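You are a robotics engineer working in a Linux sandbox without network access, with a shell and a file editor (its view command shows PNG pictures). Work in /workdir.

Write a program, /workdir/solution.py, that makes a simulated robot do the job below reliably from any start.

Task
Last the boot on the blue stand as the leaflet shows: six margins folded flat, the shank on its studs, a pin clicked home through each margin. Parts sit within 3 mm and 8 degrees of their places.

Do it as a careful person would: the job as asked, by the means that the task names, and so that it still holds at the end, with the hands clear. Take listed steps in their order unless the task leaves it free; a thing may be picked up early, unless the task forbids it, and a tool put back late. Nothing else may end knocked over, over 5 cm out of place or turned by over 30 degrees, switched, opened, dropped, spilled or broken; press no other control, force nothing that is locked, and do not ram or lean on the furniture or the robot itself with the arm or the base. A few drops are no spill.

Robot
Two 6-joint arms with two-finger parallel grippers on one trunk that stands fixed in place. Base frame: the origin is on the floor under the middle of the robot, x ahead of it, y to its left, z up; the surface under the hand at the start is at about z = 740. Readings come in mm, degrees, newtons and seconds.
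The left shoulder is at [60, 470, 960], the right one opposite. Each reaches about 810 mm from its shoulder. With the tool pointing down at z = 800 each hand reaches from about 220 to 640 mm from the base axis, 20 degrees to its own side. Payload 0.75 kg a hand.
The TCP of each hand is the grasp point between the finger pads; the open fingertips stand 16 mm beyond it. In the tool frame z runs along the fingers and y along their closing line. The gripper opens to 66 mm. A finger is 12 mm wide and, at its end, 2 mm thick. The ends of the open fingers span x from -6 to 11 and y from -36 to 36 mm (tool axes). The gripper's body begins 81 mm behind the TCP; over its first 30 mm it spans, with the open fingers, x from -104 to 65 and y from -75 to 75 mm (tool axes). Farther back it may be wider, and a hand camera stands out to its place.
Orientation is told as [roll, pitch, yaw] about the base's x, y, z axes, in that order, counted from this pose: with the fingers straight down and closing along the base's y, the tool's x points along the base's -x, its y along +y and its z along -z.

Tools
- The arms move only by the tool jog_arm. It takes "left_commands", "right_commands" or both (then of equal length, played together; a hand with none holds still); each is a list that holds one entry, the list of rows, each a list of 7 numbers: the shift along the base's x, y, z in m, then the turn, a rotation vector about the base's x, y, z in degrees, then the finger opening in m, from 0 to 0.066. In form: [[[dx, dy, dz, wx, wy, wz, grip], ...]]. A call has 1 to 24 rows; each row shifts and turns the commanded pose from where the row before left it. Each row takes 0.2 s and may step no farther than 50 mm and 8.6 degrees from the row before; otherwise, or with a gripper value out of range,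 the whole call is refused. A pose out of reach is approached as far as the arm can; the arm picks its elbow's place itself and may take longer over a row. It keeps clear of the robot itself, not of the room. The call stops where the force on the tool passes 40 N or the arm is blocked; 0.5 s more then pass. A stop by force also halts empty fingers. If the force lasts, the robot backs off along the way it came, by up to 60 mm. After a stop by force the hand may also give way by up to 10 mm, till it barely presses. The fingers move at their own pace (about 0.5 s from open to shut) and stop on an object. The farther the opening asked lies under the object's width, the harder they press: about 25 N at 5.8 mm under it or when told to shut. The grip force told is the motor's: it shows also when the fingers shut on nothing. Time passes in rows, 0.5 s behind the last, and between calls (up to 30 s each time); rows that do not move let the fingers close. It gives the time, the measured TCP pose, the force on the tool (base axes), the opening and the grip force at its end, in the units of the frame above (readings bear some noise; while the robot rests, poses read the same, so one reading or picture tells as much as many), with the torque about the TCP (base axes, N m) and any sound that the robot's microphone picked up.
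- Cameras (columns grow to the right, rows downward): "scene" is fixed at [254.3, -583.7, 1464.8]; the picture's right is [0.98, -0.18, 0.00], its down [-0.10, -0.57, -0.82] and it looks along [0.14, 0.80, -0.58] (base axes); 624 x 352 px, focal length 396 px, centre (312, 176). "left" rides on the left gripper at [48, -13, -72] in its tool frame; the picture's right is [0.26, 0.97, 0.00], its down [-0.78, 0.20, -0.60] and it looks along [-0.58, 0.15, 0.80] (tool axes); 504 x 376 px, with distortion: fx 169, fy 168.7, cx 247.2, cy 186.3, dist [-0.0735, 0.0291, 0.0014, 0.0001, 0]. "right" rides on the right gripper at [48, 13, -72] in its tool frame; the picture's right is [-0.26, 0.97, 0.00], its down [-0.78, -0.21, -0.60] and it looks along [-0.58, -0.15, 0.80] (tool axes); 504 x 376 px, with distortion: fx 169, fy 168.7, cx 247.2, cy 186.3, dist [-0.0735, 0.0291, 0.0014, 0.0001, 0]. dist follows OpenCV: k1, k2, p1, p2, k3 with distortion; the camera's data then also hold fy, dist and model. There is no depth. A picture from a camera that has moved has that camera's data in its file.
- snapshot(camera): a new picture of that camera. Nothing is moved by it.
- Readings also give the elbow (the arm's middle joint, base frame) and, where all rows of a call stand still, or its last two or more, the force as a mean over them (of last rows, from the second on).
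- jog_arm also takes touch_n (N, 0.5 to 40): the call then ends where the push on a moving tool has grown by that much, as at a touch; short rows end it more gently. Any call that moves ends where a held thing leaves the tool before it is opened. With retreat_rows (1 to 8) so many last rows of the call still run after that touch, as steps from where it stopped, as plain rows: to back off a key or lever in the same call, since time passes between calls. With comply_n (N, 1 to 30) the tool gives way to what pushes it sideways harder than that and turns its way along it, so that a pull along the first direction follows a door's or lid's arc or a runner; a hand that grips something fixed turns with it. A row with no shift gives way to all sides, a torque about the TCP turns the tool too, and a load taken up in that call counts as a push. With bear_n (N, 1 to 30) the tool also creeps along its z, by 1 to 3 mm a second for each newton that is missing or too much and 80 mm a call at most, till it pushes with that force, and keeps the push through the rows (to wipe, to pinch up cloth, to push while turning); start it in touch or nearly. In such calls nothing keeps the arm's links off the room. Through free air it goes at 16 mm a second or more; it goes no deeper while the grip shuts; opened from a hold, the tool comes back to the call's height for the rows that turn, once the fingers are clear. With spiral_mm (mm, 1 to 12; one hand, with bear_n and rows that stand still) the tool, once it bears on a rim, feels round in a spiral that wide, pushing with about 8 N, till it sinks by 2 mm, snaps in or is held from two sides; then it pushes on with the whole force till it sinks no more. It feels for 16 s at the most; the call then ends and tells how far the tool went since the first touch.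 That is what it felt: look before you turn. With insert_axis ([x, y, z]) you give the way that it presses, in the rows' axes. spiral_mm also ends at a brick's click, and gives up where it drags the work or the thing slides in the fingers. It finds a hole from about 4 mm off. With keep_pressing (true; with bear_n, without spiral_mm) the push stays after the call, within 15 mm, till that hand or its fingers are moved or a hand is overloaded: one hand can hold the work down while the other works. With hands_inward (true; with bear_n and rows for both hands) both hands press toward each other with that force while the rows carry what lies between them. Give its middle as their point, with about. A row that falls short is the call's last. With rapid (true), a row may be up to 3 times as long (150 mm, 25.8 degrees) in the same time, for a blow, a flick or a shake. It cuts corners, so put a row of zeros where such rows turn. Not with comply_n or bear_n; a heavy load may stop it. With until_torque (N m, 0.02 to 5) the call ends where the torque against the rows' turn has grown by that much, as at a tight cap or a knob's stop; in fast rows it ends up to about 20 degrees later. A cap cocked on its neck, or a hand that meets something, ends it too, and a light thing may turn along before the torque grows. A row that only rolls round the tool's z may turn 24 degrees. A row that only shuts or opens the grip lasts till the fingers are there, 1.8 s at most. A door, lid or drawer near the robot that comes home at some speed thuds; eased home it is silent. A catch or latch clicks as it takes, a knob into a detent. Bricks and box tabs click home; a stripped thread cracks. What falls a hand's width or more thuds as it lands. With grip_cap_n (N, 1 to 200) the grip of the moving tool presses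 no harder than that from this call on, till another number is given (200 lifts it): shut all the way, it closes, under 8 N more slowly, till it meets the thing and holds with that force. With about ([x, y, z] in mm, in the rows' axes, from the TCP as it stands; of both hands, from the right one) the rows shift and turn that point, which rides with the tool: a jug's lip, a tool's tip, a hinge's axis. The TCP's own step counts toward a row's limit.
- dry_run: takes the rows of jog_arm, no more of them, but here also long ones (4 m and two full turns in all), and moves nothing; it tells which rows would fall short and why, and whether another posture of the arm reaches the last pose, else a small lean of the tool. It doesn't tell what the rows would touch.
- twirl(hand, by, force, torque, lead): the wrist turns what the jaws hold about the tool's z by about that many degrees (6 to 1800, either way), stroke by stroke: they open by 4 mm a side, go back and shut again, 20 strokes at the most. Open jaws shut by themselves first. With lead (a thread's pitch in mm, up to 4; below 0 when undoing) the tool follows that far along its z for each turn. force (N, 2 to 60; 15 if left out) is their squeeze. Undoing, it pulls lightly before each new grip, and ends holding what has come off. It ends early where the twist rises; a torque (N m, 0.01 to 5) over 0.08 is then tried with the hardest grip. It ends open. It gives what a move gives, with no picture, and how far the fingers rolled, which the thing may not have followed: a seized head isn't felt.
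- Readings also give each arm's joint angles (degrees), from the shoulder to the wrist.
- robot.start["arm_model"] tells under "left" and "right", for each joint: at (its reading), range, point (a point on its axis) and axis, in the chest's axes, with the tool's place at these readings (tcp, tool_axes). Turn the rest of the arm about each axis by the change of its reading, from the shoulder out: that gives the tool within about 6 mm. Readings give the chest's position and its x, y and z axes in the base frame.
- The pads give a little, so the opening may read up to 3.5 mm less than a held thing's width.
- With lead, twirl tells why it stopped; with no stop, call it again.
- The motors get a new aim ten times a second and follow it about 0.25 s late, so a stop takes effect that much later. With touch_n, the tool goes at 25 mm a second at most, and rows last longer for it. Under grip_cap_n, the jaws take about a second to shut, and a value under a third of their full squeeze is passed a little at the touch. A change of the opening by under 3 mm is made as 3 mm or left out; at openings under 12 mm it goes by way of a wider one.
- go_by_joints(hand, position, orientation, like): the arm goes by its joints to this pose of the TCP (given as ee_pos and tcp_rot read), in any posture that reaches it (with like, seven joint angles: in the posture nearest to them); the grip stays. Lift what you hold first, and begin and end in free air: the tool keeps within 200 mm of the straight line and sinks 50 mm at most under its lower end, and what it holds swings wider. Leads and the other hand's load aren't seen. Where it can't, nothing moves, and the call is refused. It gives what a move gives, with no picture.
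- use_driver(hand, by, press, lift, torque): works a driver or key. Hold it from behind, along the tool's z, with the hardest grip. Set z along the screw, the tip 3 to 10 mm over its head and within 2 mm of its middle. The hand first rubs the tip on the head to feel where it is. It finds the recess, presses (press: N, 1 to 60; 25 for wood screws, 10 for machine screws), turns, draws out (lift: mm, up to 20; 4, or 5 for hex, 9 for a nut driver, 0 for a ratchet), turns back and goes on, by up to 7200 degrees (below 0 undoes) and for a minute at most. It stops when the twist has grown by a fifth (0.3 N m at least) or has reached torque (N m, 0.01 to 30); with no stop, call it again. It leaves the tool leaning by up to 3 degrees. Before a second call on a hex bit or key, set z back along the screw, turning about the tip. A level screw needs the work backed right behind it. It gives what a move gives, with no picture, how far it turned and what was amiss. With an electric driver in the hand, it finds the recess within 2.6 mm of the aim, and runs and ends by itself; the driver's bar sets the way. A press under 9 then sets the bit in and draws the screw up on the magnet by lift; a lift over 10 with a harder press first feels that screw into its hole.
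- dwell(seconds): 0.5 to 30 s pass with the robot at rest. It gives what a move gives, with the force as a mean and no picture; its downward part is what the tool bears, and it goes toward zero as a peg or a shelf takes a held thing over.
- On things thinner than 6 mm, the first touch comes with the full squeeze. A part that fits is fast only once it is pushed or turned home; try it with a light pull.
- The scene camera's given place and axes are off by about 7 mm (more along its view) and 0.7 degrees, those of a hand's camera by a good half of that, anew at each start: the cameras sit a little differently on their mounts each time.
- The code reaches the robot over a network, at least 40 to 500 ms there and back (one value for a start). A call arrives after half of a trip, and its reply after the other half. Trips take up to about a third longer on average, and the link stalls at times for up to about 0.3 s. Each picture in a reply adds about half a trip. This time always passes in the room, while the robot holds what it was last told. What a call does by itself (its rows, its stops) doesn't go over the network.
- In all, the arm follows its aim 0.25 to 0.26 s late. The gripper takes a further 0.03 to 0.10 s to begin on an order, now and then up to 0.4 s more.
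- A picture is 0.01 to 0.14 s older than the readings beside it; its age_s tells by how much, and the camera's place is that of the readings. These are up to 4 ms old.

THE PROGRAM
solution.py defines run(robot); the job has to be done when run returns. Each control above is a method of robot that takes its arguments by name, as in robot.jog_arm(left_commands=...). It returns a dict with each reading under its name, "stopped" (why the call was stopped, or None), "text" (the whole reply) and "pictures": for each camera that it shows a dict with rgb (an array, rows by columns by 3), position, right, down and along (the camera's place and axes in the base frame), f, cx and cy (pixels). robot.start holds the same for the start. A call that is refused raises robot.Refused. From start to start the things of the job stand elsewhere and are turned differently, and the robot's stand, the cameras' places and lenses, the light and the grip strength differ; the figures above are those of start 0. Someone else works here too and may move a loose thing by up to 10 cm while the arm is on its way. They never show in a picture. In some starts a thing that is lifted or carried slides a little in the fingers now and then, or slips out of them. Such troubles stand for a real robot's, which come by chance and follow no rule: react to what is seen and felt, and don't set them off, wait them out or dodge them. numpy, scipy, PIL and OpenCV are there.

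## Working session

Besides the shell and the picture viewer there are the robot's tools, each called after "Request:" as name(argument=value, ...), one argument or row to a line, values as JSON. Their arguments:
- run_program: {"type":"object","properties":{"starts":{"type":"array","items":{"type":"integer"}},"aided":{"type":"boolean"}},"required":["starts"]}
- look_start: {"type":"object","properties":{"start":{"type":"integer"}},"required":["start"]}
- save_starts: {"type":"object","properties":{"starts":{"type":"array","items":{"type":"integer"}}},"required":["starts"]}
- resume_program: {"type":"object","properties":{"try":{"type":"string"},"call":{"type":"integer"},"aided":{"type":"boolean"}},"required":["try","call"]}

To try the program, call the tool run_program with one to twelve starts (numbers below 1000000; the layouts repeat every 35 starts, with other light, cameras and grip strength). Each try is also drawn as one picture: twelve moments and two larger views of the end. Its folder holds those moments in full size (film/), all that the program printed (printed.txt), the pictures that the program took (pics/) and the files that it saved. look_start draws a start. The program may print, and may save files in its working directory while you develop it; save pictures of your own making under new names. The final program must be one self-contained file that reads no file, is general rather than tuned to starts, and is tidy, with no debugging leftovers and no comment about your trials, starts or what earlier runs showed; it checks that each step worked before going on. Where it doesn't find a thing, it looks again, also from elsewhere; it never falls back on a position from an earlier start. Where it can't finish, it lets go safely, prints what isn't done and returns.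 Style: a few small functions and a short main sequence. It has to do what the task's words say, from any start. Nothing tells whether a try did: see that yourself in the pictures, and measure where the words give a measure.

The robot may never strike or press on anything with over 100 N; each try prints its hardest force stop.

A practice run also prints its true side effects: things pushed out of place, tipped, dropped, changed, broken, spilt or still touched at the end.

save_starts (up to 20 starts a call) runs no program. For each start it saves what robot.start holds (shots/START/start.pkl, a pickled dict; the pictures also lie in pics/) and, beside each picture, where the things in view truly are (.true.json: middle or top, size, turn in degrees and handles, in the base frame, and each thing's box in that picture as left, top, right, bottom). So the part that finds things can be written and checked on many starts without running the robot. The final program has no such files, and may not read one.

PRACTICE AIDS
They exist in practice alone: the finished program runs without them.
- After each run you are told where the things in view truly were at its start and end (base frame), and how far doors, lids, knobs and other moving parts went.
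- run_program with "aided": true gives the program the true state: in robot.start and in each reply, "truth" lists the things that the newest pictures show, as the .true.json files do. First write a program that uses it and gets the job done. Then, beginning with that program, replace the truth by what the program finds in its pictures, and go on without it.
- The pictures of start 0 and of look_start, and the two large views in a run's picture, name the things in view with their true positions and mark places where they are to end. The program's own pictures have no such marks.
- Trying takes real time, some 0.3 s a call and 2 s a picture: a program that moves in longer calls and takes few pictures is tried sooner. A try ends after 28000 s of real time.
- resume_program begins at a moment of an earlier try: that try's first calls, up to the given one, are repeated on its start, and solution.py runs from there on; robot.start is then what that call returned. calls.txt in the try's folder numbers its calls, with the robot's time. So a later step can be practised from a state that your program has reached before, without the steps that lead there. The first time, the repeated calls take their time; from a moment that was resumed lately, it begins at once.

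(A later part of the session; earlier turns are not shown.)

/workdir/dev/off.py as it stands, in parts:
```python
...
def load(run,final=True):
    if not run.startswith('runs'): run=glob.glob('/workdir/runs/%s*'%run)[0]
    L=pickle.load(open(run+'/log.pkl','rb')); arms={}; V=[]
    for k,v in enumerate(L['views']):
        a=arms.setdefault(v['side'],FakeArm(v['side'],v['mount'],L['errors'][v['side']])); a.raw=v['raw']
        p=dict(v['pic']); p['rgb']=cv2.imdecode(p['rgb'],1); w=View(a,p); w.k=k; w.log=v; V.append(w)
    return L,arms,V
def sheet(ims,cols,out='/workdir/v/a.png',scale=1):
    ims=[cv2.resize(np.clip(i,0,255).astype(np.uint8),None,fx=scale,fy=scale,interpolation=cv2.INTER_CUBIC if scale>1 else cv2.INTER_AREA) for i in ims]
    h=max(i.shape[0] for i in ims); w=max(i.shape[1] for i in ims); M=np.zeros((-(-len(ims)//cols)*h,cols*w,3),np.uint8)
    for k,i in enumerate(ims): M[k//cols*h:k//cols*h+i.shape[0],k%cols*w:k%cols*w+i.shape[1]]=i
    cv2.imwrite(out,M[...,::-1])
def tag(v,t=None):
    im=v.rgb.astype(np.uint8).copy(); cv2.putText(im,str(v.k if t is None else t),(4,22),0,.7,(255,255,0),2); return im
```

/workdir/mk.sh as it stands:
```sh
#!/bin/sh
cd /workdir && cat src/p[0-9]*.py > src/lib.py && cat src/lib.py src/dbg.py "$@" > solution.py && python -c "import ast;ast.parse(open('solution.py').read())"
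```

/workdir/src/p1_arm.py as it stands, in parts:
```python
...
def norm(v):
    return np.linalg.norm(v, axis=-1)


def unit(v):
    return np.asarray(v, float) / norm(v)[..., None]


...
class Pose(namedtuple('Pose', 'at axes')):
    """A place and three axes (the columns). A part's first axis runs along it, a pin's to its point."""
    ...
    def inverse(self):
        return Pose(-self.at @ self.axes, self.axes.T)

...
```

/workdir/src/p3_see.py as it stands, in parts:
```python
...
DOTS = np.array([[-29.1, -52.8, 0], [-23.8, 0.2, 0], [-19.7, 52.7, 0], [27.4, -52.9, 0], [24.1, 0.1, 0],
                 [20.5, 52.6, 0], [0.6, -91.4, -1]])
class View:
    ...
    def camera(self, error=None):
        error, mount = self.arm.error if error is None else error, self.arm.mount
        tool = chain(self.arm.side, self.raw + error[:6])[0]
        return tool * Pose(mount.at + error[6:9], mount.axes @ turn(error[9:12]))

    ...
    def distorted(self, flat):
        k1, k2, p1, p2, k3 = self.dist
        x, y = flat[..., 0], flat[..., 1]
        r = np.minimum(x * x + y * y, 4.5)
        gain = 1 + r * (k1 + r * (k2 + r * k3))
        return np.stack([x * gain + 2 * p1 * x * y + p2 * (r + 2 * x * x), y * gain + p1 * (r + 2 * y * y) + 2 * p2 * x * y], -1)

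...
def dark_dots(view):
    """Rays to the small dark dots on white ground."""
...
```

```bash
cd /workdir && cat src/dbg.py src/t1.py dev/off.py dev/dry.py dev/lay.py mont.py
```

```text
# ---- development harness (not part of the final program)
import pickle, time, signal, traceback, functools
np.set_printoptions(precision=2, suppress=True, linewidth=190)
LOG = dict(views=[], moves=[], notes=[], start=None)
STATE = dict(truth=None, clock=0., calls=0, t0=time.time(), arms={})
def note(*a): print('[%d %.0fs]' % (STATE['calls'], STATE['clock']), *a)
class Spy:
    def __init__(s, robot): s.r = robot; s.start = robot.start; s.Refused = robot.Refused
    def jog_arm(s, **kw):
        r = s.r.jog_arm(**kw); STATE['calls'] += 1; STATE['clock'] = r['clock']; side = list(kw)[0].split('_')[0]
        extra = [k for k in r['text'].split('\n') if k.split(':')[0].split('_')[0].split(' ')[0] not in ('clock', 'left', 'right', 'chest', 'stops') or 'short' in k]
        if extra: note('TEXT', str(extra)[:260])
        STATE['force'] = r[side + '_wrist_force']; STATE['reply'] = r
        return r
    def snapshot(s, camera):
        r = s.r.snapshot(camera=camera); STATE['calls'] += 1; STATE['truth'] = r.get('truth'); STATE['pic'] = r['pictures'][camera]; return r
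_read, _snap, _init = Arm.read, Arm.snap, Arm.__init__
def init(s, robot, side): _init(s, robot, side); STATE['arms'][side] = s
def read(s, r):
    _read(s, r)
    if hasattr(s, 'aim'): LOG['moves'].append(dict(side=s.side, call=STATE['calls'], aim=s.aim.copy(), raw=s.raw.copy(), error=s.error.copy(), force=np.array(r[s.side + '_wrist_force']), torque=np.array(r[s.side + '_wrist_torque']), width=s.width, opening=s.opening, way=s.way.copy()))
def snap(s):
    v = _snap(s); import sys; v.k = len(LOG['views']); f = sys._getframe(1)
    pic = dict(STATE['pic']); pic['rgb'] = cv2.imencode('.png', np.ascontiguousarray(pic['rgb']))[1]
    LOG['views'].append(dict(side=s.side, call=STATE['calls'], raw=s.raw.copy(), error=s.error.copy(), mount=tuple(s.mount), pic=pic, truth=STATE['truth'], width=s.width, by=f.f_code.co_name + '<' + f.f_back.f_code.co_name))
    return v
Arm.read, Arm.snap, Arm.__init__ = read, snap, init
def guard(main):
    def run(robot):
        def bang(*a): raise KeyboardInterrupt('watchdog')
        signal.signal(signal.SIGALRM, bang); signal.alarm(3000)
        LOG['start'] = robot.start.get('truth')
        try: main(Spy(robot))
        except BaseException: print(traceback.format_exc())
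        note('END real %.0f s, cpu %.0f s, %d pictures' % (time.time() - STATE['t0'], time.process_time(), len(LOG['views'])))
        LOG['errors'] = {k: a.error for k, a in STATE['arms'].items()}
        pickle.dump(LOG, open('log.pkl', 'wb')); print(' ' * 1900)
    return run
_add = Calibration.add
def add(s, view, rays, marks, blur): _add(s, view, rays, marks, blur); note('sight', view.k, view.arm.side, list(map(int, marks)), view.raw.round()); LOG['notes'].append((view.k, np.array(rays), list(marks), blur))
Calibration.add = add
def main(robot):
    left, right, room = Arm(robot, 'left'), Arm(robot, 'right'), Room()
    views = calibrate(left, right, room)
    print(left.error, right.error, room.boot.at, bearing(room.boot.axes[:, 0])); print(np.array(room.pins))
    LOG['boot'] = tuple(room.boot); LOG['pins'] = room.pins
    S = [t for v in LOG['views'] for t in v['truth'] if 'shank' in t['name']][-1]; S = np.array(S['centre'])
    for arm in (left, right):
        for h in ((-20, -80) if arm is left else (20, 80)):
            try: look(arm, room, S, 130, held_like(h, 10))
            except Trouble as e: print(e)
        park(arm, room)
run = guard(main)
# offline helpers: rebuild views from a try's log
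import sys,pickle,glob; sys.path.insert(0,'/workdir/src')
from lib import *
import lib
np.set_printoptions(precision=2, suppress=True, linewidth=190)
class FakeArm:
    def __init__(s,side,mount,error): s.side,s.mount,s.error=side,Pose(*mount),error; s.raw=np.zeros(6)
def load(run,final=True):
    if not run.startswith('runs'): run=glob.glob('/workdir/runs/%s*'%run)[0]
    L=pickle.load(open(run+'/log.pkl','rb')); arms={}; V=[]
    for k,v in enumerate(L['views']):
        a=arms.setdefault(v['side'],FakeArm(v['side'],v['mount'],L['errors'][v['side']])); a.raw=v['raw']
        p=dict(v['pic']); p['rgb']=cv2.imdecode(p['rgb'],1); w=View(a,p); w.k=k; w.log=v; V.append(w)
    return L,arms,V
def sheet(ims,cols,out='/workdir/v/a.png',scale=1):
    ims=[cv2.resize(np.clip(i,0,255).astype(np.uint8),None,fx=scale,fy=scale,interpolation=cv2.INTER_CUBIC if scale>1 else cv2.INTER_AREA) for i in ims]
    h=max(i.shape[0] for i in ims); w=max(i.shape[1] for i in ims); M=np.zeros((-(-len(ims)//cols)*h,cols*w,3),np.uint8)
    for k,i in enumerate(ims): M[k//cols*h:k//cols*h+i.shape[0],k%cols*w:k%cols*w+i.shape[1]]=i
    cv2.imwrite(out,M[...,::-1])
def tag(v,t=None):
    im=v.rgb.astype(np.uint8).copy(); cv2.putText(im,str(v.k if t is None else t),(4,22),0,.7,(255,255,0),2); return im
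# dry run of the planning with a perfect fake robot
from off import *
import time
class Ghost(Arm):
    def __init__(s,side,start):
        s.side=side; s.error=np.zeros(12); s.opening=s.width=66.; s.way=np.zeros(6); s.read(start); s.rows=0
        s.mount=Pose(np.array([48.4,-12.6 if side=='left' else 12.6,-72.4]),np.eye(3)); s.aim=s.raw
    def follow(s,path,hold=0,touching=False): s.raw=path[-1]; s.rows+=len(path)
    def snap(s): return None
if __name__=='__main__':
  from lay import layout
  for n in (0,7,21,34,3):
    st=pickle.load(open('shots/%d/start.pkl'%n,'rb')); L,R=Ghost('left',st),Ghost('right',st); room=Room(); t=time.time()
    park(R,room); travel(L,room,Pose(np.array([420,220,1100.]),attitude(0,15)))
    room.boot=Pose(layout(n)['B'].astype(float),np.eye(3))
    for h,tl in ((0, 0), (-50, 10), (-100, 20), (-140, -10), (-70, 40), (-20, -20), (50, -10), (40, 30), (10, 50)):
        look(L,room,room.boot([0,-10,0]),130,held_like(h,tl),20)
        if n in(0,34): print(h,tl,L.q.round(),L.tool.at.round(),L.rows)
    for A in (L,R):
        for v in overviews(A,room): print(n,A.side,A.q.round(),A.tool(A.mount.at).round(),A.rows)
        park(A,room)
    print(time.time()-t)
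import json,glob,numpy as np
def layout(s):
    T=[]
    for f in sorted(glob.glob('/workdir/shots/%d/pics/*.true.json'%s)):
        for t in json.load(open(f))['things']:
            if not any(u['name']==t['name'] and u['centre']==t['centre'] for u in T): T.append(t)
    g=lambda n:[t for t in T if t['name']==n]
    m=g('near waist margin'); B=np.array(m[0]['pivot'])+[31.7,-27,-2] if m else np.array(g('far waist margin')[0]['pivot'])+[-32.3,-27,-2]
    return dict(B=B,pins=g('red lasting pin'),shank=g('steel shank'),block=g('pin block'),leaf=g('lasting leaflet'),T=T)
if __name__=='__main__':
    for s in range(35):
        l=layout(s); f=lambda ts:' '.join('(%d,%d,%d|%d%s)'%(*t['centre'],t['yaw'],'' if t['tilt'] in(0,90) else ' t%d'%t['tilt']) for t in ts)
        print(s,l['B'][:2].round(),'S',f(l['shank']),'L',[ (np.array(t['centre'])-l['B'])[:2].round().tolist()+[t['yaw']] for t in l['leaf']],'P',f(l['pins']).replace(',746',''))
    print(l['leaf'])
    print(sorted({t['name'] for s in range(35) for t in layout(s)['T']}))
import sys,cv2,numpy as np
# mont.py out scale cols flip files...
out,s,cols,flip=sys.argv[1],float(sys.argv[2]),int(sys.argv[3]),int(sys.argv[4])
ims=[]
for f in sys.argv[5:]:
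    crop=None
    if ':' in f: f,c=f.split(':'); crop=list(map(int,c.split(',')))
    im=cv2.imread(f)
    if crop: im=im[crop[1]:crop[3],crop[0]:crop[2]]
    im=cv2.resize(im,None,fx=s,fy=s,interpolation=cv2.INTER_CUBIC)
    if flip: im=im[::-1,::-1].copy()
    cv2.putText(im,f.split('/')[-1][:-4],(4,14),0,0.5,(0,255,255),1)
    ims.append(im)
h=max(i.shape[0] for i in ims); w=max(i.shape[1] for i in ims)
rows=-(-len(ims)//cols)
M=np.zeros((rows*h,cols*w,3),np.uint8)
for k,i in enumerate(ims): M[k//cols*h:k//cols*h+i.shape[0],k%cols*w:k%cols*w+i.shape[1]]=i
cv2.imwrite(out,M)
```

```bash
cd /workdir && ./mk.sh src/t1.py && wc solution.py && python dev/lay.py | head -37 | cut -c1-260
```

```text
  760  4842 36339 solution.py
0 [463. 274.] S (493,30,762|-90) L [] P (311,7|82) (574,115|-91) (383,-58|104) (324,117|-60) (454,-105|-177) (297,186|150)
1 [463. 274.] S (400,52,762|-68) L [] P (528,-72|35) (402,-85|10) (443,55|11) (560,86|72) (325,104|66)
2 [463. 174.] S (475,-90,762|-87) L [] P (407,48,750|-144 t105) (286,0|-175) (445,-209|-38) (517,-198|174) (539,-56|-90)
3 [463. 174.] S (493,-70,762|-90) L [] P (341,-69|-125) (371,76|164) (288,126|-6) (383,-195|23) (310,-169|146) (481,-193|19)
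4 [463. 224.] S (493,-20,762|-90) L [] P (356,155|66) (409,109,751|-180 t110) (346,8|-81) (589,-49|-121) (291,-65|150) (550,-133|-33)
5 [463. 174.] S (493,-70,762|-90) L [] P (477,14,750|-97 t106) (355,57|-36) (370,107|81) (569,-103|90) (478,-181|-116) (402,-227|95)
6 [463. 174.] S (477,-110,762|-100) L [] P (537,-150|179) (301,117|-9) (568,-149|-91) (562,-59|24)
7 [513. 224.] S (543,-20,762|-90) L [] P (425,85|159) (505,37,750|152 t108) (582,-171|27) (402,-119|-115) (338,94|-78) (466,-105|-136)
8 [463. 174.] S  L [] P (279,-31|91) (318,-103|-103) (374,-154|-37) (577,-124|44) (527,-166|-125)
9 [413. 274.] S (456,33,762|-90) L [] P (312,140|80) (265,-36|165) (420,64,752|162) (525,-29|-36) (270,52|-163) (333,264|89)
10 [463. 174.] S (493,-70,762|-90) L [] P (292,126|-141) (402,-150|13) (392,-212|13) (360,-92|-36) (380,72|-153) (582,-56|104)
11 [463. 174.] S (493,-70,762|-90) L [] P (586,-40|105) (555,-92|-63) (375,70|138) (313,22|9) (306,-105|174) (535,-200|-178)
12 [413. 224.] S (443,-20,762|-90) L [] P (289,163|158) (514,-17|94) (301,-75|-44) (288,69|20) (418,38,747|110 t93) (318,-177|-125)
13 [413. 274.] S (443,30,762|-90) L [] P (265,95|114) (281,214|103) (302,140|-18) (363,-125|73) (487,-93|105) (536,67|6)
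14 [413. 224.] S (455,-21,762|-89) L [] P (485,66|-85) (377,66,750|-67 t106) (254,-23|-87) (531,87|-133) (293,144|48) (311,-116|-155)
15 [463. 224.] S (469,-16,762|-89) L [] P (434,-166|-65) (534,-54|65) (547,-157|55) (537,45|14) (364,161|-122) (547,9|22)
16 [413. 224.] S (478,6,762|-91) L [] P (418,-135|178) (285,-35|-175) (295,2|151) (392,-85|134) (256,185|82) (332,-146|-107)
17 [513. 224.] S (543,-20,762|-90) L [] P (356,180|-88) (583,60|-174) (496,-178|-78) (509,-59,752|171) (492,10,764|173) (467,-123|179)
18 [463. 174.] S (493,-70,762|-90) L [] P (561,-187|-151) (500,-169|62) (300,41|-180) (348,60|-13) (337,-53|63)
19 [513. 224.] S (547,-5,762|-83) L [] P (384,-32|30) (455,-128|-17) (644,73|100) (364,5|-5) (510,22,752|15) (350,205|-112)
20 [463. 174.] S (493,-70,762|-90) L [] P (312,-218|-108) (546,-3|87) (330,-36|-3) (343,11|-79) (471,-198|80) (300,-151|-41)
21 [413. 324.] S (443,80,762|-90) L [] P (466,-50|123) (271,30|-81) (326,216|-178) (265,216|-160) (450,-3|20) (415,-51|-112)
22 [413. 224.] S (443,-20,762|-90) L [] P (328,175|153) (534,-42|-12) (329,-134|121) (273,-54|-108)
23 [513. 224.] S (543,-20,762|-90) L [] P (387,13|1) (522,-109|15) (392,126|16) (344,-113|21) (505,9,752|-174) (411,-110|-161)
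24 [463. 174.] S (493,-70,762|-90) L [] P (579,-30|-88) (376,90|14) (525,-78,751|-30 t112) (555,-149|-50) (421,-202|-106) (328,-112|100)
25 [413. 224.] S (443,-20,762|-90) L [] P (399,37,747|15 t93) (363,-136|-159) (268,-78|-54) (487,-135|120) (298,111|109) (270,195|91)
26 [463. 324.] S (512,93,762|-93) L [] P (286,134|28) (343,233|-5) (347,90|37) (495,-51|-59) (561,-65|-78) (412,3|-34)
27 [463. 174.] S (479,-68,762|-86) L [] P (359,42|-134) (581,-87|163) (495,-179|18) (443,-95,752|1) (383,147|-63) (318,0|138)
28 [463. 224.] S (493,-20,762|-90) L [] P (641,188|139) (579,-53|180) (293,-52|-97) (458,11,752|-27) (309,31|5)
29 [413. 324.] S (443,80,762|-90) L [] P (423,4|140) (281,90|82) (535,-8|118) (340,49,764|38 t1) (291,146|63)
30 [463. 174.] S (493,-70,762|-90) L [] P (543,-98|-132) (447,-198|66) (338,31|-106) (405,49|173) (334,-196|-138) (301,-46|-18)
31 [413. 224.] S (445,-36,762|-92) L [] P (303,-21|-30) (484,63|-125) (330,52|154) (516,-65|114) (516,1|55) (285,101|113)
32 [463. 174.] S (493,-70,762|-90) L [] P (500,-203|-87) (384,76|63) (290,50|-156) (375,129|46) (565,-50|121) (336,-186|16)
33 [463. 174.] S (509,-44,762|-92) L [] P (415,-202|70) (314,11|-17) (323,-156|-141) (485,-174|-39) (566,-137|68)
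34 [413.  24.] S (443,-220,762|-90) L [] P (320,-29|-4) (557,-107|103) (337,-307|-9) (275,-134|-155) (340,-135|63) (551,-248|35)
[]
['black top piece', 'brown heel lift', 'cream heel lift', 'far ball margin', 'far heel margin', 'far waist margin', 'near ball margin', 'near heel margin', 'near waist margin', 'orange heel lift', 'pin block', 'red lasting pin', 'steel shank']
```

Request:
run_program(
  starts=[35,36,37,38],
  aided=true,
)

```text
start 35: the program ran to its end; ended at 171 s after 70 calls; force stops 0; side effects: none; picture: runs/014_start35/film.png
truly, at the start (base frame, mm): steel shank middle [493.0, 30.0, 762.0], turned -90.0 degrees; red lasting pin middle [311.0, 7.0, 746.0], turned 82.0 degrees; red lasting pin middle [383.0, -58.0, 746.0], turned 104.0 degrees; red lasting pin middle [324.0, 117.0, 746.0], turned -60.0 degrees; red lasting pin middle [454.0, -105.0, 746.0], turned -177.0 degrees; red lasting pin middle [297.0, 186.0, 746.0], turned 150.0 degrees; near ball margin middle [424.0, 221.0, 926.0], turned to 77.9 degrees (shut 0.0, open 80.0); near waist margin middle [430.0, 274.0, 926.0], turned to 75.9 degrees (shut 0.0, open 80.0); near heel margin middle [434.0, 327.0, 926.0], turned to 77.1 degrees (shut 0.0, open 80.0); far ball margin middle [500.0, 221.0, 926.0], turned to 76.6 degrees (shut 0.0, open 80.0); far waist margin middle [496.0, 274.0, 926.0], turned to 74.1 degrees (shut 0.0, open 80.0); far heel margin middle [492.0, 327.0, 926.0], turned to 74.5 degrees (shut 0.0, open 80.0); pin block middle [448.0, 30.0, 750.0], turned -90.0 degrees; orange heel lift middle [460.0, -220.0, 744.0], turned -88.0 degrees; brown heel lift middle [369.0, -310.0, 744.0], turned -100.0 degrees
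truly, at the end (base frame, mm): steel shank middle [493.0, 30.0, 762.0], turned -90.0 degrees; red lasting pin middle [311.0, 7.0, 746.0], turned 82.0 degrees; red lasting pin middle [574.0, 115.0, 746.0], turned -91.0 degrees; red lasting pin middle [383.0, -58.0, 746.0], turned 104.0 degrees; red lasting pin middle [324.0, 117.0, 746.0], turned -60.0 degrees; red lasting pin middle [454.0, -105.0, 746.0], turned -177.0 degrees; red lasting pin middle [297.0, 186.0, 746.0], turned 150.0 degrees; near heel margin middle [434.0, 327.0, 926.0], turned to 77.1 degrees (shut 0.0, open 80.0); far heel margin middle [492.0, 327.0, 926.0], turned to 74.5 degrees (shut 0.0, open 80.0); press bar middle [338.0, -495.0, 746.0], turned -90.0 degrees; far waist margin middle [496.0, 274.0, 926.0], turned to 74.1 degrees (shut 0.0, open 80.0); brown heel lift middle [369.0, -310.0, 744.0], turned -100.0 degrees; orange heel lift middle [369.0, -680.0, 744.0], turned -83.0 degrees; brass wing nut middle [578.0, -435.0, 750.0], turned -110.0 degrees; orange heel lift middle [460.0, -220.0, 744.0], turned -88.0 degrees; cream heel lift middle [550.0, -311.0, 744.0], turned -100.0 degrees
truly, parts that move: near ball margin turns from 0 (shut) to 80 (open) degrees: 77.9 at the start, 77.9 to 77.9 on the way, 77.9 at the end; near waist margin turns from 0 (shut) to 80 (open) degrees: 75.9 at the start, 75.9 to 75.9 on the way, 75.9 at the end; near heel margin turns from 0 (shut) to 80 (open) degrees: 77.1 at the start, 77.1 to 77.1 on the way, 77.1 at the end; far ball margin turns from 0 (shut) to 80 (open) degrees: 76.6 at the start, 76.6 to 76.6 on the way, 76.6 at the end; far waist margin turns from 0 (shut) to 80 (open) degrees: 74.1 at the start, 74.1 to 74.1 on the way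, 74.1 at the end; far heel margin turns from 0 (shut) to 80 (open) degrees: 74.5 at the start, 74.5 to 74.5 on the way, 74.5 at the end
-149.   22.  161.]
[54 120s] sight 24 right [7, 11] [42. 50. 61. -3. 67. 22.]
[56 125s] sight 25 right [7, 10] [ 61.  44.  75. -25.  65. 110.]
[58 129s] sight 26 right [7] [38. 43. 74.  8. 60. 93.]
[-1.39  0.19  0.09  2.72 -1.39  0.43  0.09  1.86  2.62  0.13  0.08  0.06] [-1.39 -0.47  0.21  2.61  2.24 -0.89 -6.99 -0.57  3.93  0.67 -0.15 -0.16] [464.61 273.7  916.14] -0.5572914934582486
[[ 456.51 -105.85  748.99]
 [ 308.39    2.74  748.97]
 [ 320.31  123.1   748.96]
 [ 381.8   -63.24  749.5 ]
 [ 571.83  117.59  750.34]
 [ 301.66  184.98  748.54]]
[70 171s] END real 106 s, cpu 8 s, 31 pictures

start 36: the program ran to its end; ended at 167 s after 68 calls; force stops 0; side effects: none; picture: runs/014_start36/film.png
truly, at the start (base frame, mm): steel shank middle [400.0, 52.0, 762.0], turned -68.0 degrees; red lasting pin middle [528.0, -72.0, 746.0], turned 35.0 degrees; red lasting pin middle [402.0, -85.0, 746.0], turned 10.0 degrees; red lasting pin middle [443.0, 55.0, 746.0], turned 11.0 degrees; red lasting pin middle [325.0, 104.0, 746.0], turned 66.0 degrees; red lasting pin middle [529.0, 36.0, 746.0], turned -57.0 degrees; near ball margin middle [424.0, 221.0, 926.0], turned to 77.9 degrees (shut 0.0, open 80.0); near waist margin middle [430.0, 274.0, 926.0], turned to 75.9 degrees (shut 0.0, open 80.0); near heel margin middle [434.0, 327.0, 926.0], turned to 77.1 degrees (shut 0.0, open 80.0); far ball margin middle [500.0, 221.0, 926.0], turned to 76.6 degrees (shut 0.0, open 80.0); far waist margin middle [496.0, 274.0, 926.0], turned to 74.1 degrees (shut 0.0, open 80.0); far heel margin middle [492.0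, 327.0, 926.0], turned to 74.5 degrees (shut 0.0, open 80.0); pin block middle [359.0, 35.0, 750.0], turned -68.0 degrees; orange heel lift middle [460.0, -220.0, 744.0], turned -88.0 degrees; brown heel lift middle [369.0, -310.0, 744.0], turned -100.0 degrees; black top piece middle [548.0, -220.0, 744.0], turned -98.0 degrees
truly, at the end (base frame, mm): steel shank middle [400.0, 52.0, 762.0], turned -68.0 degrees; red lasting pin middle [528.0, -72.0, 746.0], turned 35.0 degrees; red lasting pin middle [402.0, -85.0, 746.0], turned 10.0 degrees; red lasting pin middle [443.0, 55.0, 746.0], turned 11.0 degrees; red lasting pin middle [560.0, 86.0, 746.0], turned 72.0 degrees; red lasting pin middle [325.0, 104.0, 746.0], turned 66.0 degrees; red lasting pin middle [529.0, 36.0, 746.0], turned -57.0 degrees; near heel margin middle [434.0, 327.0, 926.0], turned to 77.1 degrees (shut 0.0, open 80.0); far heel margin middle [492.0, 327.0, 926.0], turned to 74.5 degrees (shut 0.0, open 80.0); far waist margin middle [496.0, 274.0, 926.0], turned to 74.1 degrees (shut 0.0, open 80.0); press bar middle [338.0, -495.0, 746.0], turned -90.0 degrees; far ball margin middle [500.0, 221.0, 926.0], turned to 76.6 degrees (shut 0.0, open 80.0); brown heel lift middle [369.0, -310.0, 744.0], turned -100.0 degrees; orange heel lift middle [370.0, -680.0, 744.0], turned -83.0 degrees; brass wing nut middle [578.0, -435.0, 750.0], turned -110.0 degrees; orange heel lift middle [460.0, -220.0, 744.0], turned -88.0 degrees
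truly, parts that move: near ball margin turns from 0 (shut) to 80 (open) degrees: 77.9 at the start, 77.9 to 77.9 on the way, 77.9 at the end; near waist margin turns from 0 (shut) to 80 (open) degrees: 75.9 at the start, 75.9 to 75.9 on the way, 75.9 at the end; near heel margin turns from 0 (shut) to 80 (open) degrees: 77.1 at the start, 77.1 to 77.1 on the way, 77.1 at the end; far ball margin turns from 0 (shut) to 80 (open) degrees: 76.6 at the start, 76.6 to 76.6 on the way, 76.6 at the end; far waist margin turns from 0 (shut) to 80 (open) degrees: 74.1 at the start, 74.1 to 74.1 on the way, 74.1 at the end; far heel margin turns from 0 (shut) to 80 (open) degrees: 74.5 at the start, 74.5 to 74.5 on the way, 74.5 at the end
 11] [49. 31. 98. -8. 31. 10.]
[53 114s] sight 24 right [7, 8] [ 42.  48.  67. -11.  47.  24.]
[55 120s] sight 25 right [11] [ 58.  42.  79. -23.  64. 104.]
[57 125s] sight 26 right [8, 11] [33. 52. 60. 20. 61. 99.]
[ 0.45 -0.26  0.14 -1.08  0.61 -2.36  1.55  0.49 -6.23 -0.04 -0.07 -0.15] [-0.22 -0.26  0.21  0.51  0.63  4.95 -7.71 -3.26  6.37 -0.01 -0.29 -0.08] [460.52 274.22 916.54] 0.10397736992138736
[[523.52  41.68 747.97]
 [521.66 -74.6  747.03]
 [556.84  80.29 747.97]
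 [439.85  60.98 748.73]
 [394.71 -85.15 746.8 ]
 [328.4  101.91 747.67]]
[68 166s] END real 103 s, cpu 9 s, 31 pictures

start 37: the program ran to its end; ended at 164 s after 77 calls; force stops 0; side effects: none; picture: runs/014_start37/film.png
truly, at the start (base frame, mm): steel shank middle [475.0, -90.0, 762.0], turned -87.0 degrees; red lasting pin middle [407.0, 48.0, 750.0], turned -144.0 degrees; red lasting pin middle [286.0, 0.0, 746.0], turned -175.0 degrees; red lasting pin middle [445.0, -209.0, 746.0], turned -38.0 degrees; red lasting pin middle [517.0, -198.0, 746.0], turned 174.0 degrees; red lasting pin middle [539.0, -56.0, 746.0], turned -90.0 degrees; near ball margin middle [424.0, 121.0, 926.0], turned to 77.9 degrees (shut 0.0, open 80.0); near waist margin middle [430.0, 174.0, 926.0], turned to 75.9 degrees (shut 0.0, open 80.0); near heel margin middle [434.0, 227.0, 926.0], turned to 77.1 degrees (shut 0.0, open 80.0); far ball margin middle [500.0, 121.0, 926.0], turned to 76.6 degrees (shut 0.0, open 80.0); far waist margin middle [496.0, 174.0, 926.0], turned to 74.1 degrees (shut 0.0, open 80.0); far heel margin middle [492.0, 227.0, 926.0], turned to 74.5 degrees (shut 0.0, open 80.0); pin block middle [430.0, -93.0, 750.0], turned -87.0 degrees; orange heel lift middle [460.0, -320.0, 744.0], turned -88.0 degrees; brown heel lift middle [369.0, -410.0, 744.0], turned -100.0 degrees; black top piece middle [548.0, -320.0, 744.0], turned -98.0 degrees
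truly, at the end (base frame, mm): steel shank middle [475.0, -90.0, 762.0], turned -87.0 degrees; red lasting pin middle [407.0, 48.0, 750.0], turned -144.0 degrees; red lasting pin middle [286.0, 0.0, 746.0], turned -175.0 degrees; red lasting pin middle [547.0, 81.0, 746.0], turned -146.0 degrees; red lasting pin middle [445.0, -209.0, 746.0], turned -38.0 degrees; red lasting pin middle [517.0, -198.0, 746.0], turned 174.0 degrees; red lasting pin middle [539.0, -56.0, 746.0], turned -90.0 degrees; near heel margin middle [434.0, 227.0, 926.0], turned to 77.1 degrees (shut 0.0, open 80.0); brown heel lift middle [369.0, -410.0, 744.0], turned -100.0 degrees; press bar middle [338.0, -595.0, 746.0], turned -90.0 degrees; far heel margin middle [492.0, 227.0, 926.0], turned to 74.5 degrees (shut 0.0, open 80.0); near waist margin middle [430.0, 174.0, 926.0], turned to 75.9 degrees (shut 0.0, open 80.0); orange heel lift middle [460.0, -320.0, 744.0], turned -88.0 degrees; far waist margin middle [496.0, 174.0, 926.0], turned to 74.1 degrees (shut 0.0, open 80.0); near ball margin middle [424.0, 121.0, 926.0], turned to 77.9 degrees (shut 0.0, open 80.0); cream heel lift middle [550.0, -410.0, 744.0], turned -100.0 degrees
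truly, parts that move: near ball margin turns from 0 (shut) to 80 (open) degrees: 77.9 at the start, 77.9 to 77.9 on the way, 77.9 at the end; near waist margin turns from 0 (shut) to 80 (open) degrees: 75.9 at the start, 75.9 to 75.9 on the way, 75.9 at the end; near heel margin turns from 0 (shut) to 80 (open) degrees: 77.1 at the start, 77.1 to 77.1 on the way, 77.1 at the end; far ball margin turns from 0 (shut) to 80 (open) degrees: 76.6 at the start, 76.6 to 76.6 on the way, 76.6 at the end; far waist margin turns from 0 (shut) to 80 (open) degrees: 74.1 at the start, 74.1 to 74.1 on the way, 74.1 at the end; far heel margin turns from 0 (shut) to 80 (open) degrees: 74.5 at the start, 74.5 to 74.5 on the way, 74.5 at the end
.   4.  27. -11.]
[60 120s] sight 27 right [7, 8] [30. 43. 76. -3. 53. 11.]
[62 125s] sight 28 right [10] [ 44.  33.  97. -27.  53. 101.]
[64 129s] sight 29 right [7, 10] [24. 47. 68. 10. 68. 81.]
[-0.57  0.09 -0.33  1.35 -1.64  3.72 -3.2  -2.   -1.87 -0.08 -0.23 -0.03] [-0.34 -0.49  0.06  0.85 -1.08 -0.57  2.05  3.49 -3.75  0.48  0.34  0.16] [469.1  174.21 917.21] -0.12348035088450854
[[ 528.29 -199.01  749.58]
 [ 544.03  -50.96  750.13]
 [ 408.01   44.33  751.39]
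 [ 445.88 -205.89  749.2 ]
 [ 557.26   83.29  749.96]
 [ 296.63    0.69  747.34]]
[77 164s] END real 103 s, cpu 8 s, 34 pictures

start 38: the program ran to its end; ended at 169 s after 79 calls; force stops 0; side effects: none; picture: runs/014_start38/film.png
truly, at the start (base frame, mm): steel shank middle [493.0, -70.0, 762.0], turned -90.0 degrees; red lasting pin middle [341.0, -69.0, 746.0], turned -125.0 degrees; red lasting pin middle [371.0, 76.0, 746.0], turned 164.0 degrees; red lasting pin middle [288.0, 126.0, 746.0], turned -6.0 degrees; red lasting pin middle [382.0, -195.0, 746.0], turned 23.0 degrees; red lasting pin middle [310.0, -169.0, 746.0], turned 146.0 degrees; red lasting pin middle [481.0, -194.0, 746.0], turned 19.0 degrees; near ball margin middle [424.0, 121.0, 926.0], turned to 77.9 degrees (shut 0.0, open 80.0); near waist margin middle [430.0, 174.0, 926.0], turned to 75.9 degrees (shut 0.0, open 80.0); near heel margin middle [434.0, 227.0, 926.0], turned to 77.1 degrees (shut 0.0, open 80.0); far ball margin middle [500.0, 121.0, 926.0], turned to 76.6 degrees (shut 0.0, open 80.0); far waist margin middle [496.0, 174.0, 926.0], turned to 74.1 degrees (shut 0.0, open 80.0); far heel margin middle [492.0, 227.0, 926.0], turned to 74.5 degrees (shut 0.0, open 80.0); pin block middle [448.0, -70.0, 750.0], turned -90.0 degrees; orange heel lift middle [460.0, -320.0, 744.0], turned -88.0 degrees
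truly, at the end (base frame, mm): steel shank middle [493.0, -70.0, 762.0], turned -90.0 degrees; red lasting pin middle [341.0, -69.0, 746.0], turned -125.0 degrees; red lasting pin middle [382.0, -195.0, 746.0], turned 23.0 degrees; red lasting pin middle [310.0, -169.0, 746.0], turned 146.0 degrees; red lasting pin middle [481.0, -194.0, 746.0], turned 19.0 degrees; near heel margin middle [434.0, 227.0, 926.0], turned to 77.1 degrees (shut 0.0, open 80.0); brown heel lift middle [369.0, -410.0, 744.0], turned -100.0 degrees; orange flannel middle [404.0, 559.0, 759.0], its own corners [[318.0, 555.0, 741.0], [412.0, 491.0, 742.0], [508.0, 558.0, 742.0], [342.0, 647.0, 745.0]], 30% lying open; press bar middle [338.0, -595.0, 746.0], turned -90.0 degrees; near waist margin middle [430.0, 174.0, 926.0], turned to 75.9 degrees (shut 0.0, open 80.0); orange heel lift middle [460.0, -320.0, 744.0], turned -88.0 degrees; far waist margin middle [496.0, 174.0, 926.0], turned to 74.1 degrees (shut 0.0, open 80.0); near ball margin middle [424.0, 121.0, 926.0], turned to 77.9 degrees (shut 0.0, open 80.0); cream heel lift middle [550.0, -411.0, 744.0], turned -100.0 degrees; brass wing nut middle [578.0, -535.0, 750.0], turned -110.0 degrees; far ball margin middle [500.0, 121.0, 926.0], turned to 76.6 degrees (shut 0.0, open 80.0)
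truly, parts that move: near ball margin turns from 0 (shut) to 80 (open) degrees: 77.9 at the start, 77.9 to 77.9 on the way, 77.9 at the end; near waist margin turns from 0 (shut) to 80 (open) degrees: 75.9 at the start, 75.9 to 75.9 on the way, 75.9 at the end; near heel margin turns from 0 (shut) to 80 (open) degrees: 77.1 at the start, 77.1 to 77.1 on the way, 77.1 at the end; far ball margin turns from 0 (shut) to 80 (open) degrees: 76.6 at the start, 76.6 to 76.6 on the way, 76.6 at the end; far waist margin turns from 0 (shut) to 80 (open) degrees: 74.1 at the start, 74.1 to 74.1 on the way, 74.1 at the end; far heel margin turns from 0 (shut) to 80 (open) degrees: 74.5 at the start, 74.5 to 74.5 on the way, 74.5 at the end
  140.]
[61 120s] sight 27 right [10, 11] [36. 45. 75.  4. 80. 11.]
[63 125s] sight 28 right [8, 11] [ 60.  26. 111. -27.  51. 115.]
[65 128s] sight 29 right [8, 11] [ 33.  27. 107.  13.  47.  81.]
[ 0.82 -0.49  0.32 -1.68  0.74  1.    1.28 -3.18 -5.07  0.04 -0.38 -0.16] [-0.13 -0.77  0.46  0.85 -0.74  2.53 -1.89 -1.31 -0.96  0.13  0.27  0.33] [461.11 175.43 918.09] 0.33866141056978843
[[ 376.45   74.87  749.48]
 [ 315.27 -171.44  749.16]
 [ 345.53  -63.24  749.11]
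 [ 477.18 -193.8   749.67]
 [ 378.44 -196.18  749.32]
 [ 281.19  127.39  748.78]]
[79 169s] END real 105 s, cpu 7 s, 34 pictures
```

```bash
cd /workdir && cat runs/014_start35/printed.txt | head -60 && cat > dev/b1.py <<'EOF'
from off import *
for s in (35,36,37,38):
    L,arms,V=load('014_start%d'%s)
    boot=Pose(*L['boot']); marks=np.vstack([boot(DOTS),np.array(L['pins'])])
    print('==',s)
    for k,rays,ids,blur in L['notes']:
        v=V[k]; loc=v.camera().inverse()(marks[ids]); r=(unit(loc)-unit(rays))*norm(loc)[:,None]
        print(k,v.arm.side[0],len(ids),'d %.0f'%norm(loc).mean(),'miss mm',norm(r).round(1))
EOF
cd dev && python b1.py
```

```text
[5 10s] sight 1 left [3, 4, 5, 6] [-27.  14.  74.  -0.  92. -27.]
[7 14s] sight 2 left [0, 2, 3, 4, 5, 6] [-19.   9.  82.  -9.  82.  41.]
[9 18s] sight 3 left [0, 1, 2, 3, 5, 6] [-10.  18.  72. -23.  91.  89.]
[11 21s] sight 4 left [0, 1, 2, 3, 4, 5, 6] [-32.  17.  75.   6.  85. 107.]
[13 26s] sight 5 left [0, 1, 2, 3, 4, 5, 6] [-14.  12.  87. -21.  75.  70.]
[15 30s] sight 6 left [0, 1, 2, 3, 4, 5, 6] [-24.  20.  72.  -2.  90.  -4.]
[17 35s] sight 7 left [0, 1, 2, 3, 4, 5, 6] [-19.  18.  75. -12.  90. -80.]
[19 39s] sight 8 left [3, 4, 6] [-38.  11.  88.  17.  79. -82.]
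[25 50s] sight 11 left [0, 1, 2, 3, 4, 5, 6] [-25.  22.  69.  -3.  91.  54.]
[35 70s] sight 12 left [11] [  4.  23.  76. -33.  80.  89.]
[35 70s] sight 13 left [8, 9, 12] [-38.  -0. 111.  -2.  70. -18.]
[35 70s] sight 14 left [7, 8, 9, 10, 12] [-52.  20.  83.  -3.  78.   7.]
[35 70s] sight 15 left [7, 10, 11] [-50.  29.  77.   2.  56. -13.]
[35 70s] sight 16 left [7, 8, 9, 10, 11] [-73.  31.  79.  27.  55. -69.]
[38 80s] sight 17 right [7, 8, 9, 10] [53. 21. 83. -0. 76. 53.]
[40 84s] sight 18 right [7, 9, 10, 11] [43. 20. 89. -2. 50.  3.]
[42 88s] sight 19 right [7, 8, 9, 10, 11] [60. 32. 67. -2. 68. -1.]
[44 91s] sight 20 right [11] [ 42.  37.  69.  11.  45. -26.]
[46 95s] sight 21 right [7, 8, 10, 11] [ 47.  35.  92.  16.  36. -47.]
[48 100s] sight 22 right [7, 8, 9, 10, 11, 12] [ 50.  49.  63. -13.  66. -87.]
[51 112s] sight 23 right [7, 8, 9, 10] [  58.   29.  124. -149.   22.  161.]
[54 120s] sight 24 right [7, 11] [42. 50. 61. -3. 67. 22.]
[56 125s] sight 25 right [7, 10] [ 61.  44.  75. -25.  65. 110.]
[58 129s] sight 26 right [7] [38. 43. 74.  8. 60. 93.]
[-1.39  0.19  0.09  2.72 -1.39  0.43  0.09  1.86  2.62  0.13  0.08  0.06] [-1.39 -0.47  0.21  2.61  2.24 -0.89 -6.99 -0.57  3.93  0.67 -0.15 -0.16] [464.61 273.7  916.14] -0.5572914934582486
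[[ 456.51 -105.85  748.99]
 [ 308.39    2.74  748.97]
 [ 320.31  123.1   748.96]
 [ 381.8   -63.24  749.5 ]
 [ 571.83  117.59  750.34]
 [ 301.66  184.98  748.54]]
[70 171s] END real 106 s, cpu 8 s, 31 pictures
                                                                                                                                                                                                                                                                                                                                                                                                                                                                                                                                                                                                                                                                                                                                                                                                                                                                                                                                                                                                                                                                                                                                                                                                                                                                                                                                                                                                                                                                                                                                                                                                                                                                                                                                                                                                                                                                                                                                                                            
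== 35
1 l 4 d 221 miss mm [0.1 0.2 0.2 0.2]
2 l 6 d 218 miss mm [0.2 0.3 0.3 0.1 0.  0.4]
3 l 6 d 217 miss mm [0.3 0.2 0.2 0.2 0.1 0.4]
4 l 7 d 186 miss mm [0.5 0.4 0.2 0.1 0.1 0.3 0.2]
5 l 7 d 178 miss mm [0.2 0.1 0.2 0.2 0.1 0.2 0.2]
6 l 7 d 180 miss mm [0.1 0.2 0.1 0.2 0.3 0.1 0.2]
7 l 7 d 182 miss mm [0.1 0.1 0.2 0.2 0.2 0.3 0. ]
8 l 3 d 176 miss mm [0.1 0.3 0.1]
11 l 7 d 182 miss mm [0.3 0.1 0.1 0.2 0.1 0.1 0.1]
12 l 1 d 444 miss mm [1.1]
13 l 3 d 325 miss mm [0.4 0.2 0.1]
14 l 5 d 320 miss mm [1.  0.5 0.6 0.7 0.1]
15 l 3 d 298 miss mm [1.7 1.4 2. ]
16 l 5 d 300 miss mm [1.1 0.4 0.3 0.7 0.9]
17 r 4 d 313 miss mm [0.5 0.5 0.6 0.4]
18 r 4 d 325 miss mm [0.5 0.2 0.6 0.9]
19 r 5 d 308 miss mm [0.4 0.3 1.4 0.5 0.4]
20 r 1 d 320 miss mm [1.4]
21 r 4 d 200 miss mm [0.3 6.6 0.4 0.6]
22 r 6 d 246 miss mm [0.5 0.2 0.6 0.4 3.1 0.3]
23 r 4 d 181 miss mm [0.9 0.5 0.7 0.1]
24 r 2 d 212 miss mm [0.5 3.6]
25 r 2 d 156 miss mm [0.2 0.3]
26 r 1 d 135 miss mm [0.4]
== 36
1 l 6 d 222 miss mm [ 0.   0.1 20.8  0.4  0.2  0.2]
2 l 5 d 212 miss mm [0.1 0.1 0.2 0.2 0.2]
3 l 5 d 227 miss mm [0.2 0.  0.2 0.2 0.3]
4 l 6 d 182 miss mm [0.1 0.1 0.2 0.2 0.2 0.2]
5 l 6 d 183 miss mm [0.3 0.1 0.1 0.2 0.  0.4]
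6 l 5 d 192 miss mm [0.6 0.3 0.3 0.5 0.5]
7 l 7 d 191 miss mm [0.1 0.2 0.1 0.3 0.2 0.3 0.3]
10 l 3 d 207 miss mm [0.2 0.1 0.5]
11 l 5 d 191 miss mm [0.1 0.3 0.1 0.2 0.2]
12 l 3 d 523 miss mm [0.3 1.6 1. ]
13 l 3 d 404 miss mm [2.9 0.8 0.4]
14 l 5 d 355 miss mm [0.5 0.2 0.5 0.4 0.5]
15 l 5 d 295 miss mm [1.  0.3 0.6 0.2 0.3]
16 l 6 d 340 miss mm [0.9 0.7 0.7 0.9 0.2 0.9]
18 r 6 d 325 miss mm [2.6 0.7 0.4 0.5 0.3 0.6]
19 r 5 d 325 miss mm [0.8 0.2 0.1 0.7 0.3]
20 r 4 d 252 miss mm [0.3 0.5 0.4 0.7]
21 r 5 d 223 miss mm [0.  1.6 0.5 1.  0.3]
22 r 4 d 161 miss mm [0.2 0.3 4.2 1.4]
23 r 4 d 231 miss mm [0.1 0.3 0.6 0.4]
24 r 2 d 154 miss mm [1.  0.2]
25 r 1 d 122 miss mm [0.5]
26 r 2 d 150 miss mm [0.1 0.5]
== 37
3 l 7 d 221 miss mm [0.2 0.1 0.1 0.1 0.2 0.1 0.3]
4 l 7 d 213 miss mm [0.2 0.2 0.2 0.1 0.  0.1 0.2]
5 l 6 d 205 miss mm [0.4 0.3 0.1 0.3 0.2 0.1]
6 l 3 d 193 miss mm [0.3 0.1 0.3]
7 l 7 d 185 miss mm [0.1 0.  0.2 0.2 0.1 0.1 0.1]
11 l 6 d 183 miss mm [0.2 0.2 0.2 0.2 0.1 0.2]
13 l 3 d 188 miss mm [0.2 0.1 0.2]
14 l 7 d 186 miss mm [0.4 0.2 0.  0.2 0.1 0.2 0.3]
15 l 3 d 511 miss mm [0.6 0.8 0.3]
16 l 4 d 367 miss mm [0.7 5.  0.3 0.6]
17 l 4 d 352 miss mm [0.5 0.2 0.5 0.3]
18 l 4 d 399 miss mm [0.3 0.4 0.3 0.2]
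19 l 6 d 348 miss mm [0.4 0.9 0.9 1.  0.5 0.4]
20 r 4 d 353 miss mm [0.6 0.1 0.8 0.3]
21 r 3 d 311 miss mm [0.4 0.3 0.4]
22 r 5 d 344 miss mm [0.4 0.1 0.6 0.4 0.1]
23 r 3 d 317 miss mm [0.3 0.6 1.5]
24 r 5 d 268 miss mm [0.9 0.8 2.7 0.6 0.2]
25 r 5 d 265 miss mm [0.1 3.8 0.8 0.8 0.3]
26 r 3 d 203 miss mm [0.9 0.4 0.5]
27 r 2 d 175 miss mm [0.7 2.1]
28 r 1 d 132 miss mm [0.1]
29 r 2 d 144 miss mm [0.4 0.3]
== 38
4 l 7 d 218 miss mm [0.  0.1 0.2 0.2 0.2 0.2 0.3]
7 l 7 d 221 miss mm [0.1 0.1 0.2 0.2 0.3 0.1 0.2]
11 l 6 d 214 miss mm [0.2 0.3 0.1 0.2 0.2 0.3]
12 l 4 d 194 miss mm [0.1 0.  0.2 0.2]
13 l 3 d 191 miss mm [0.4 0.2 0.1]
14 l 7 d 188 miss mm [0.2 0.2 0.1 0.3 0.2 0.2 0.3]
15 l 1 d 434 miss mm [0.8]
16 l 4 d 347 miss mm [1.  0.3 1.5 0.2]
17 l 5 d 355 miss mm [0.2 0.8 1.  0.2 0.4]
18 l 5 d 367 miss mm [0.5 0.6 0.4 0.5 0.4]
19 l 5 d 278 miss mm [0.5 0.9 0.3 0.2 0.5]
20 r 5 d 330 miss mm [0.6 0.6 0.7 0.  0.2]
21 r 3 d 330 miss mm [0.5 0.4 0. ]
22 r 4 d 300 miss mm [0.8 0.3 0.3 0.5]
23 r 1 d 348 miss mm [0.5]
24 r 5 d 240 miss mm [0.3 0.  0.4 0.4 0.5]
25 r 5 d 232 miss mm [0.4 0.4 0.2 0.2 0.5]
26 r 5 d 224 miss mm [1.9 0.3 1.2 0.2 0.2]
27 r 2 d 141 miss mm [0.1 0.2]
28 r 2 d 150 miss mm [0.4 0.3]
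29 r 2 d 136 miss mm [0.2 0.3]
```

View /workdir/runs/014_start35/film.png

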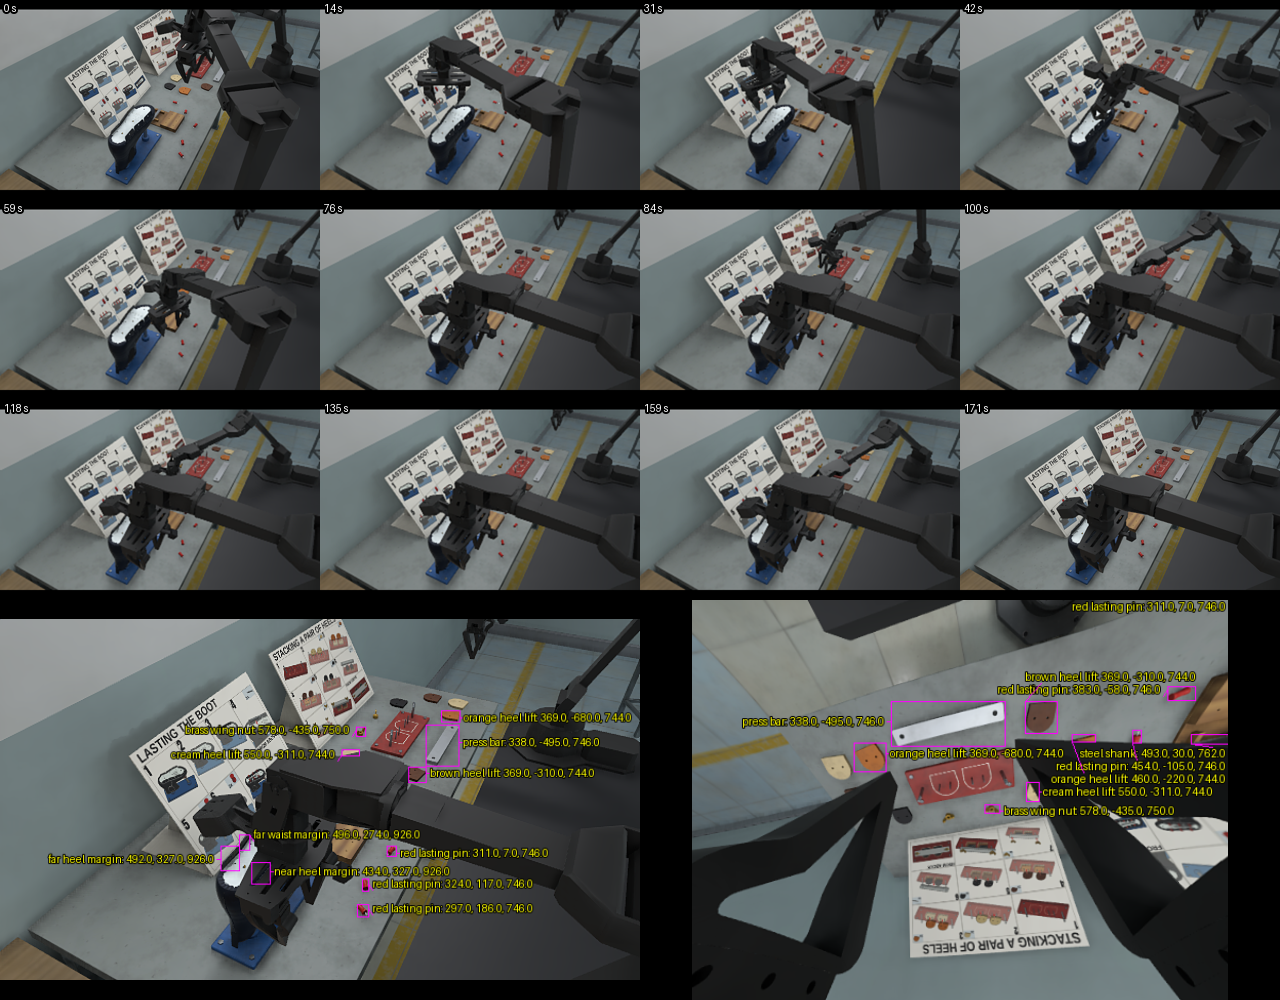

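```bash
cd /workdir/dev && cat > b2.py <<'EOF'
from off import *
L,arms,V=load('014_start'+sys.argv[1])
ims=[]
for k in map(int,sys.argv[2:]):
    v=V[k]; im=tag(v)
    r=dark_dots(v)
    for p in v.distorted(r[:,:2])*np.diag(v.lens)[:2]+v.lens[:2,2]: cv2.circle(im,tuple(map(int,p.round())),5,(0,255,0),1)
    ims.append(im)
sheet(ims,3)
EOF
python b2.py 38 0 1 2 3 5 6 8 9 10
```

```text
(no output)
```

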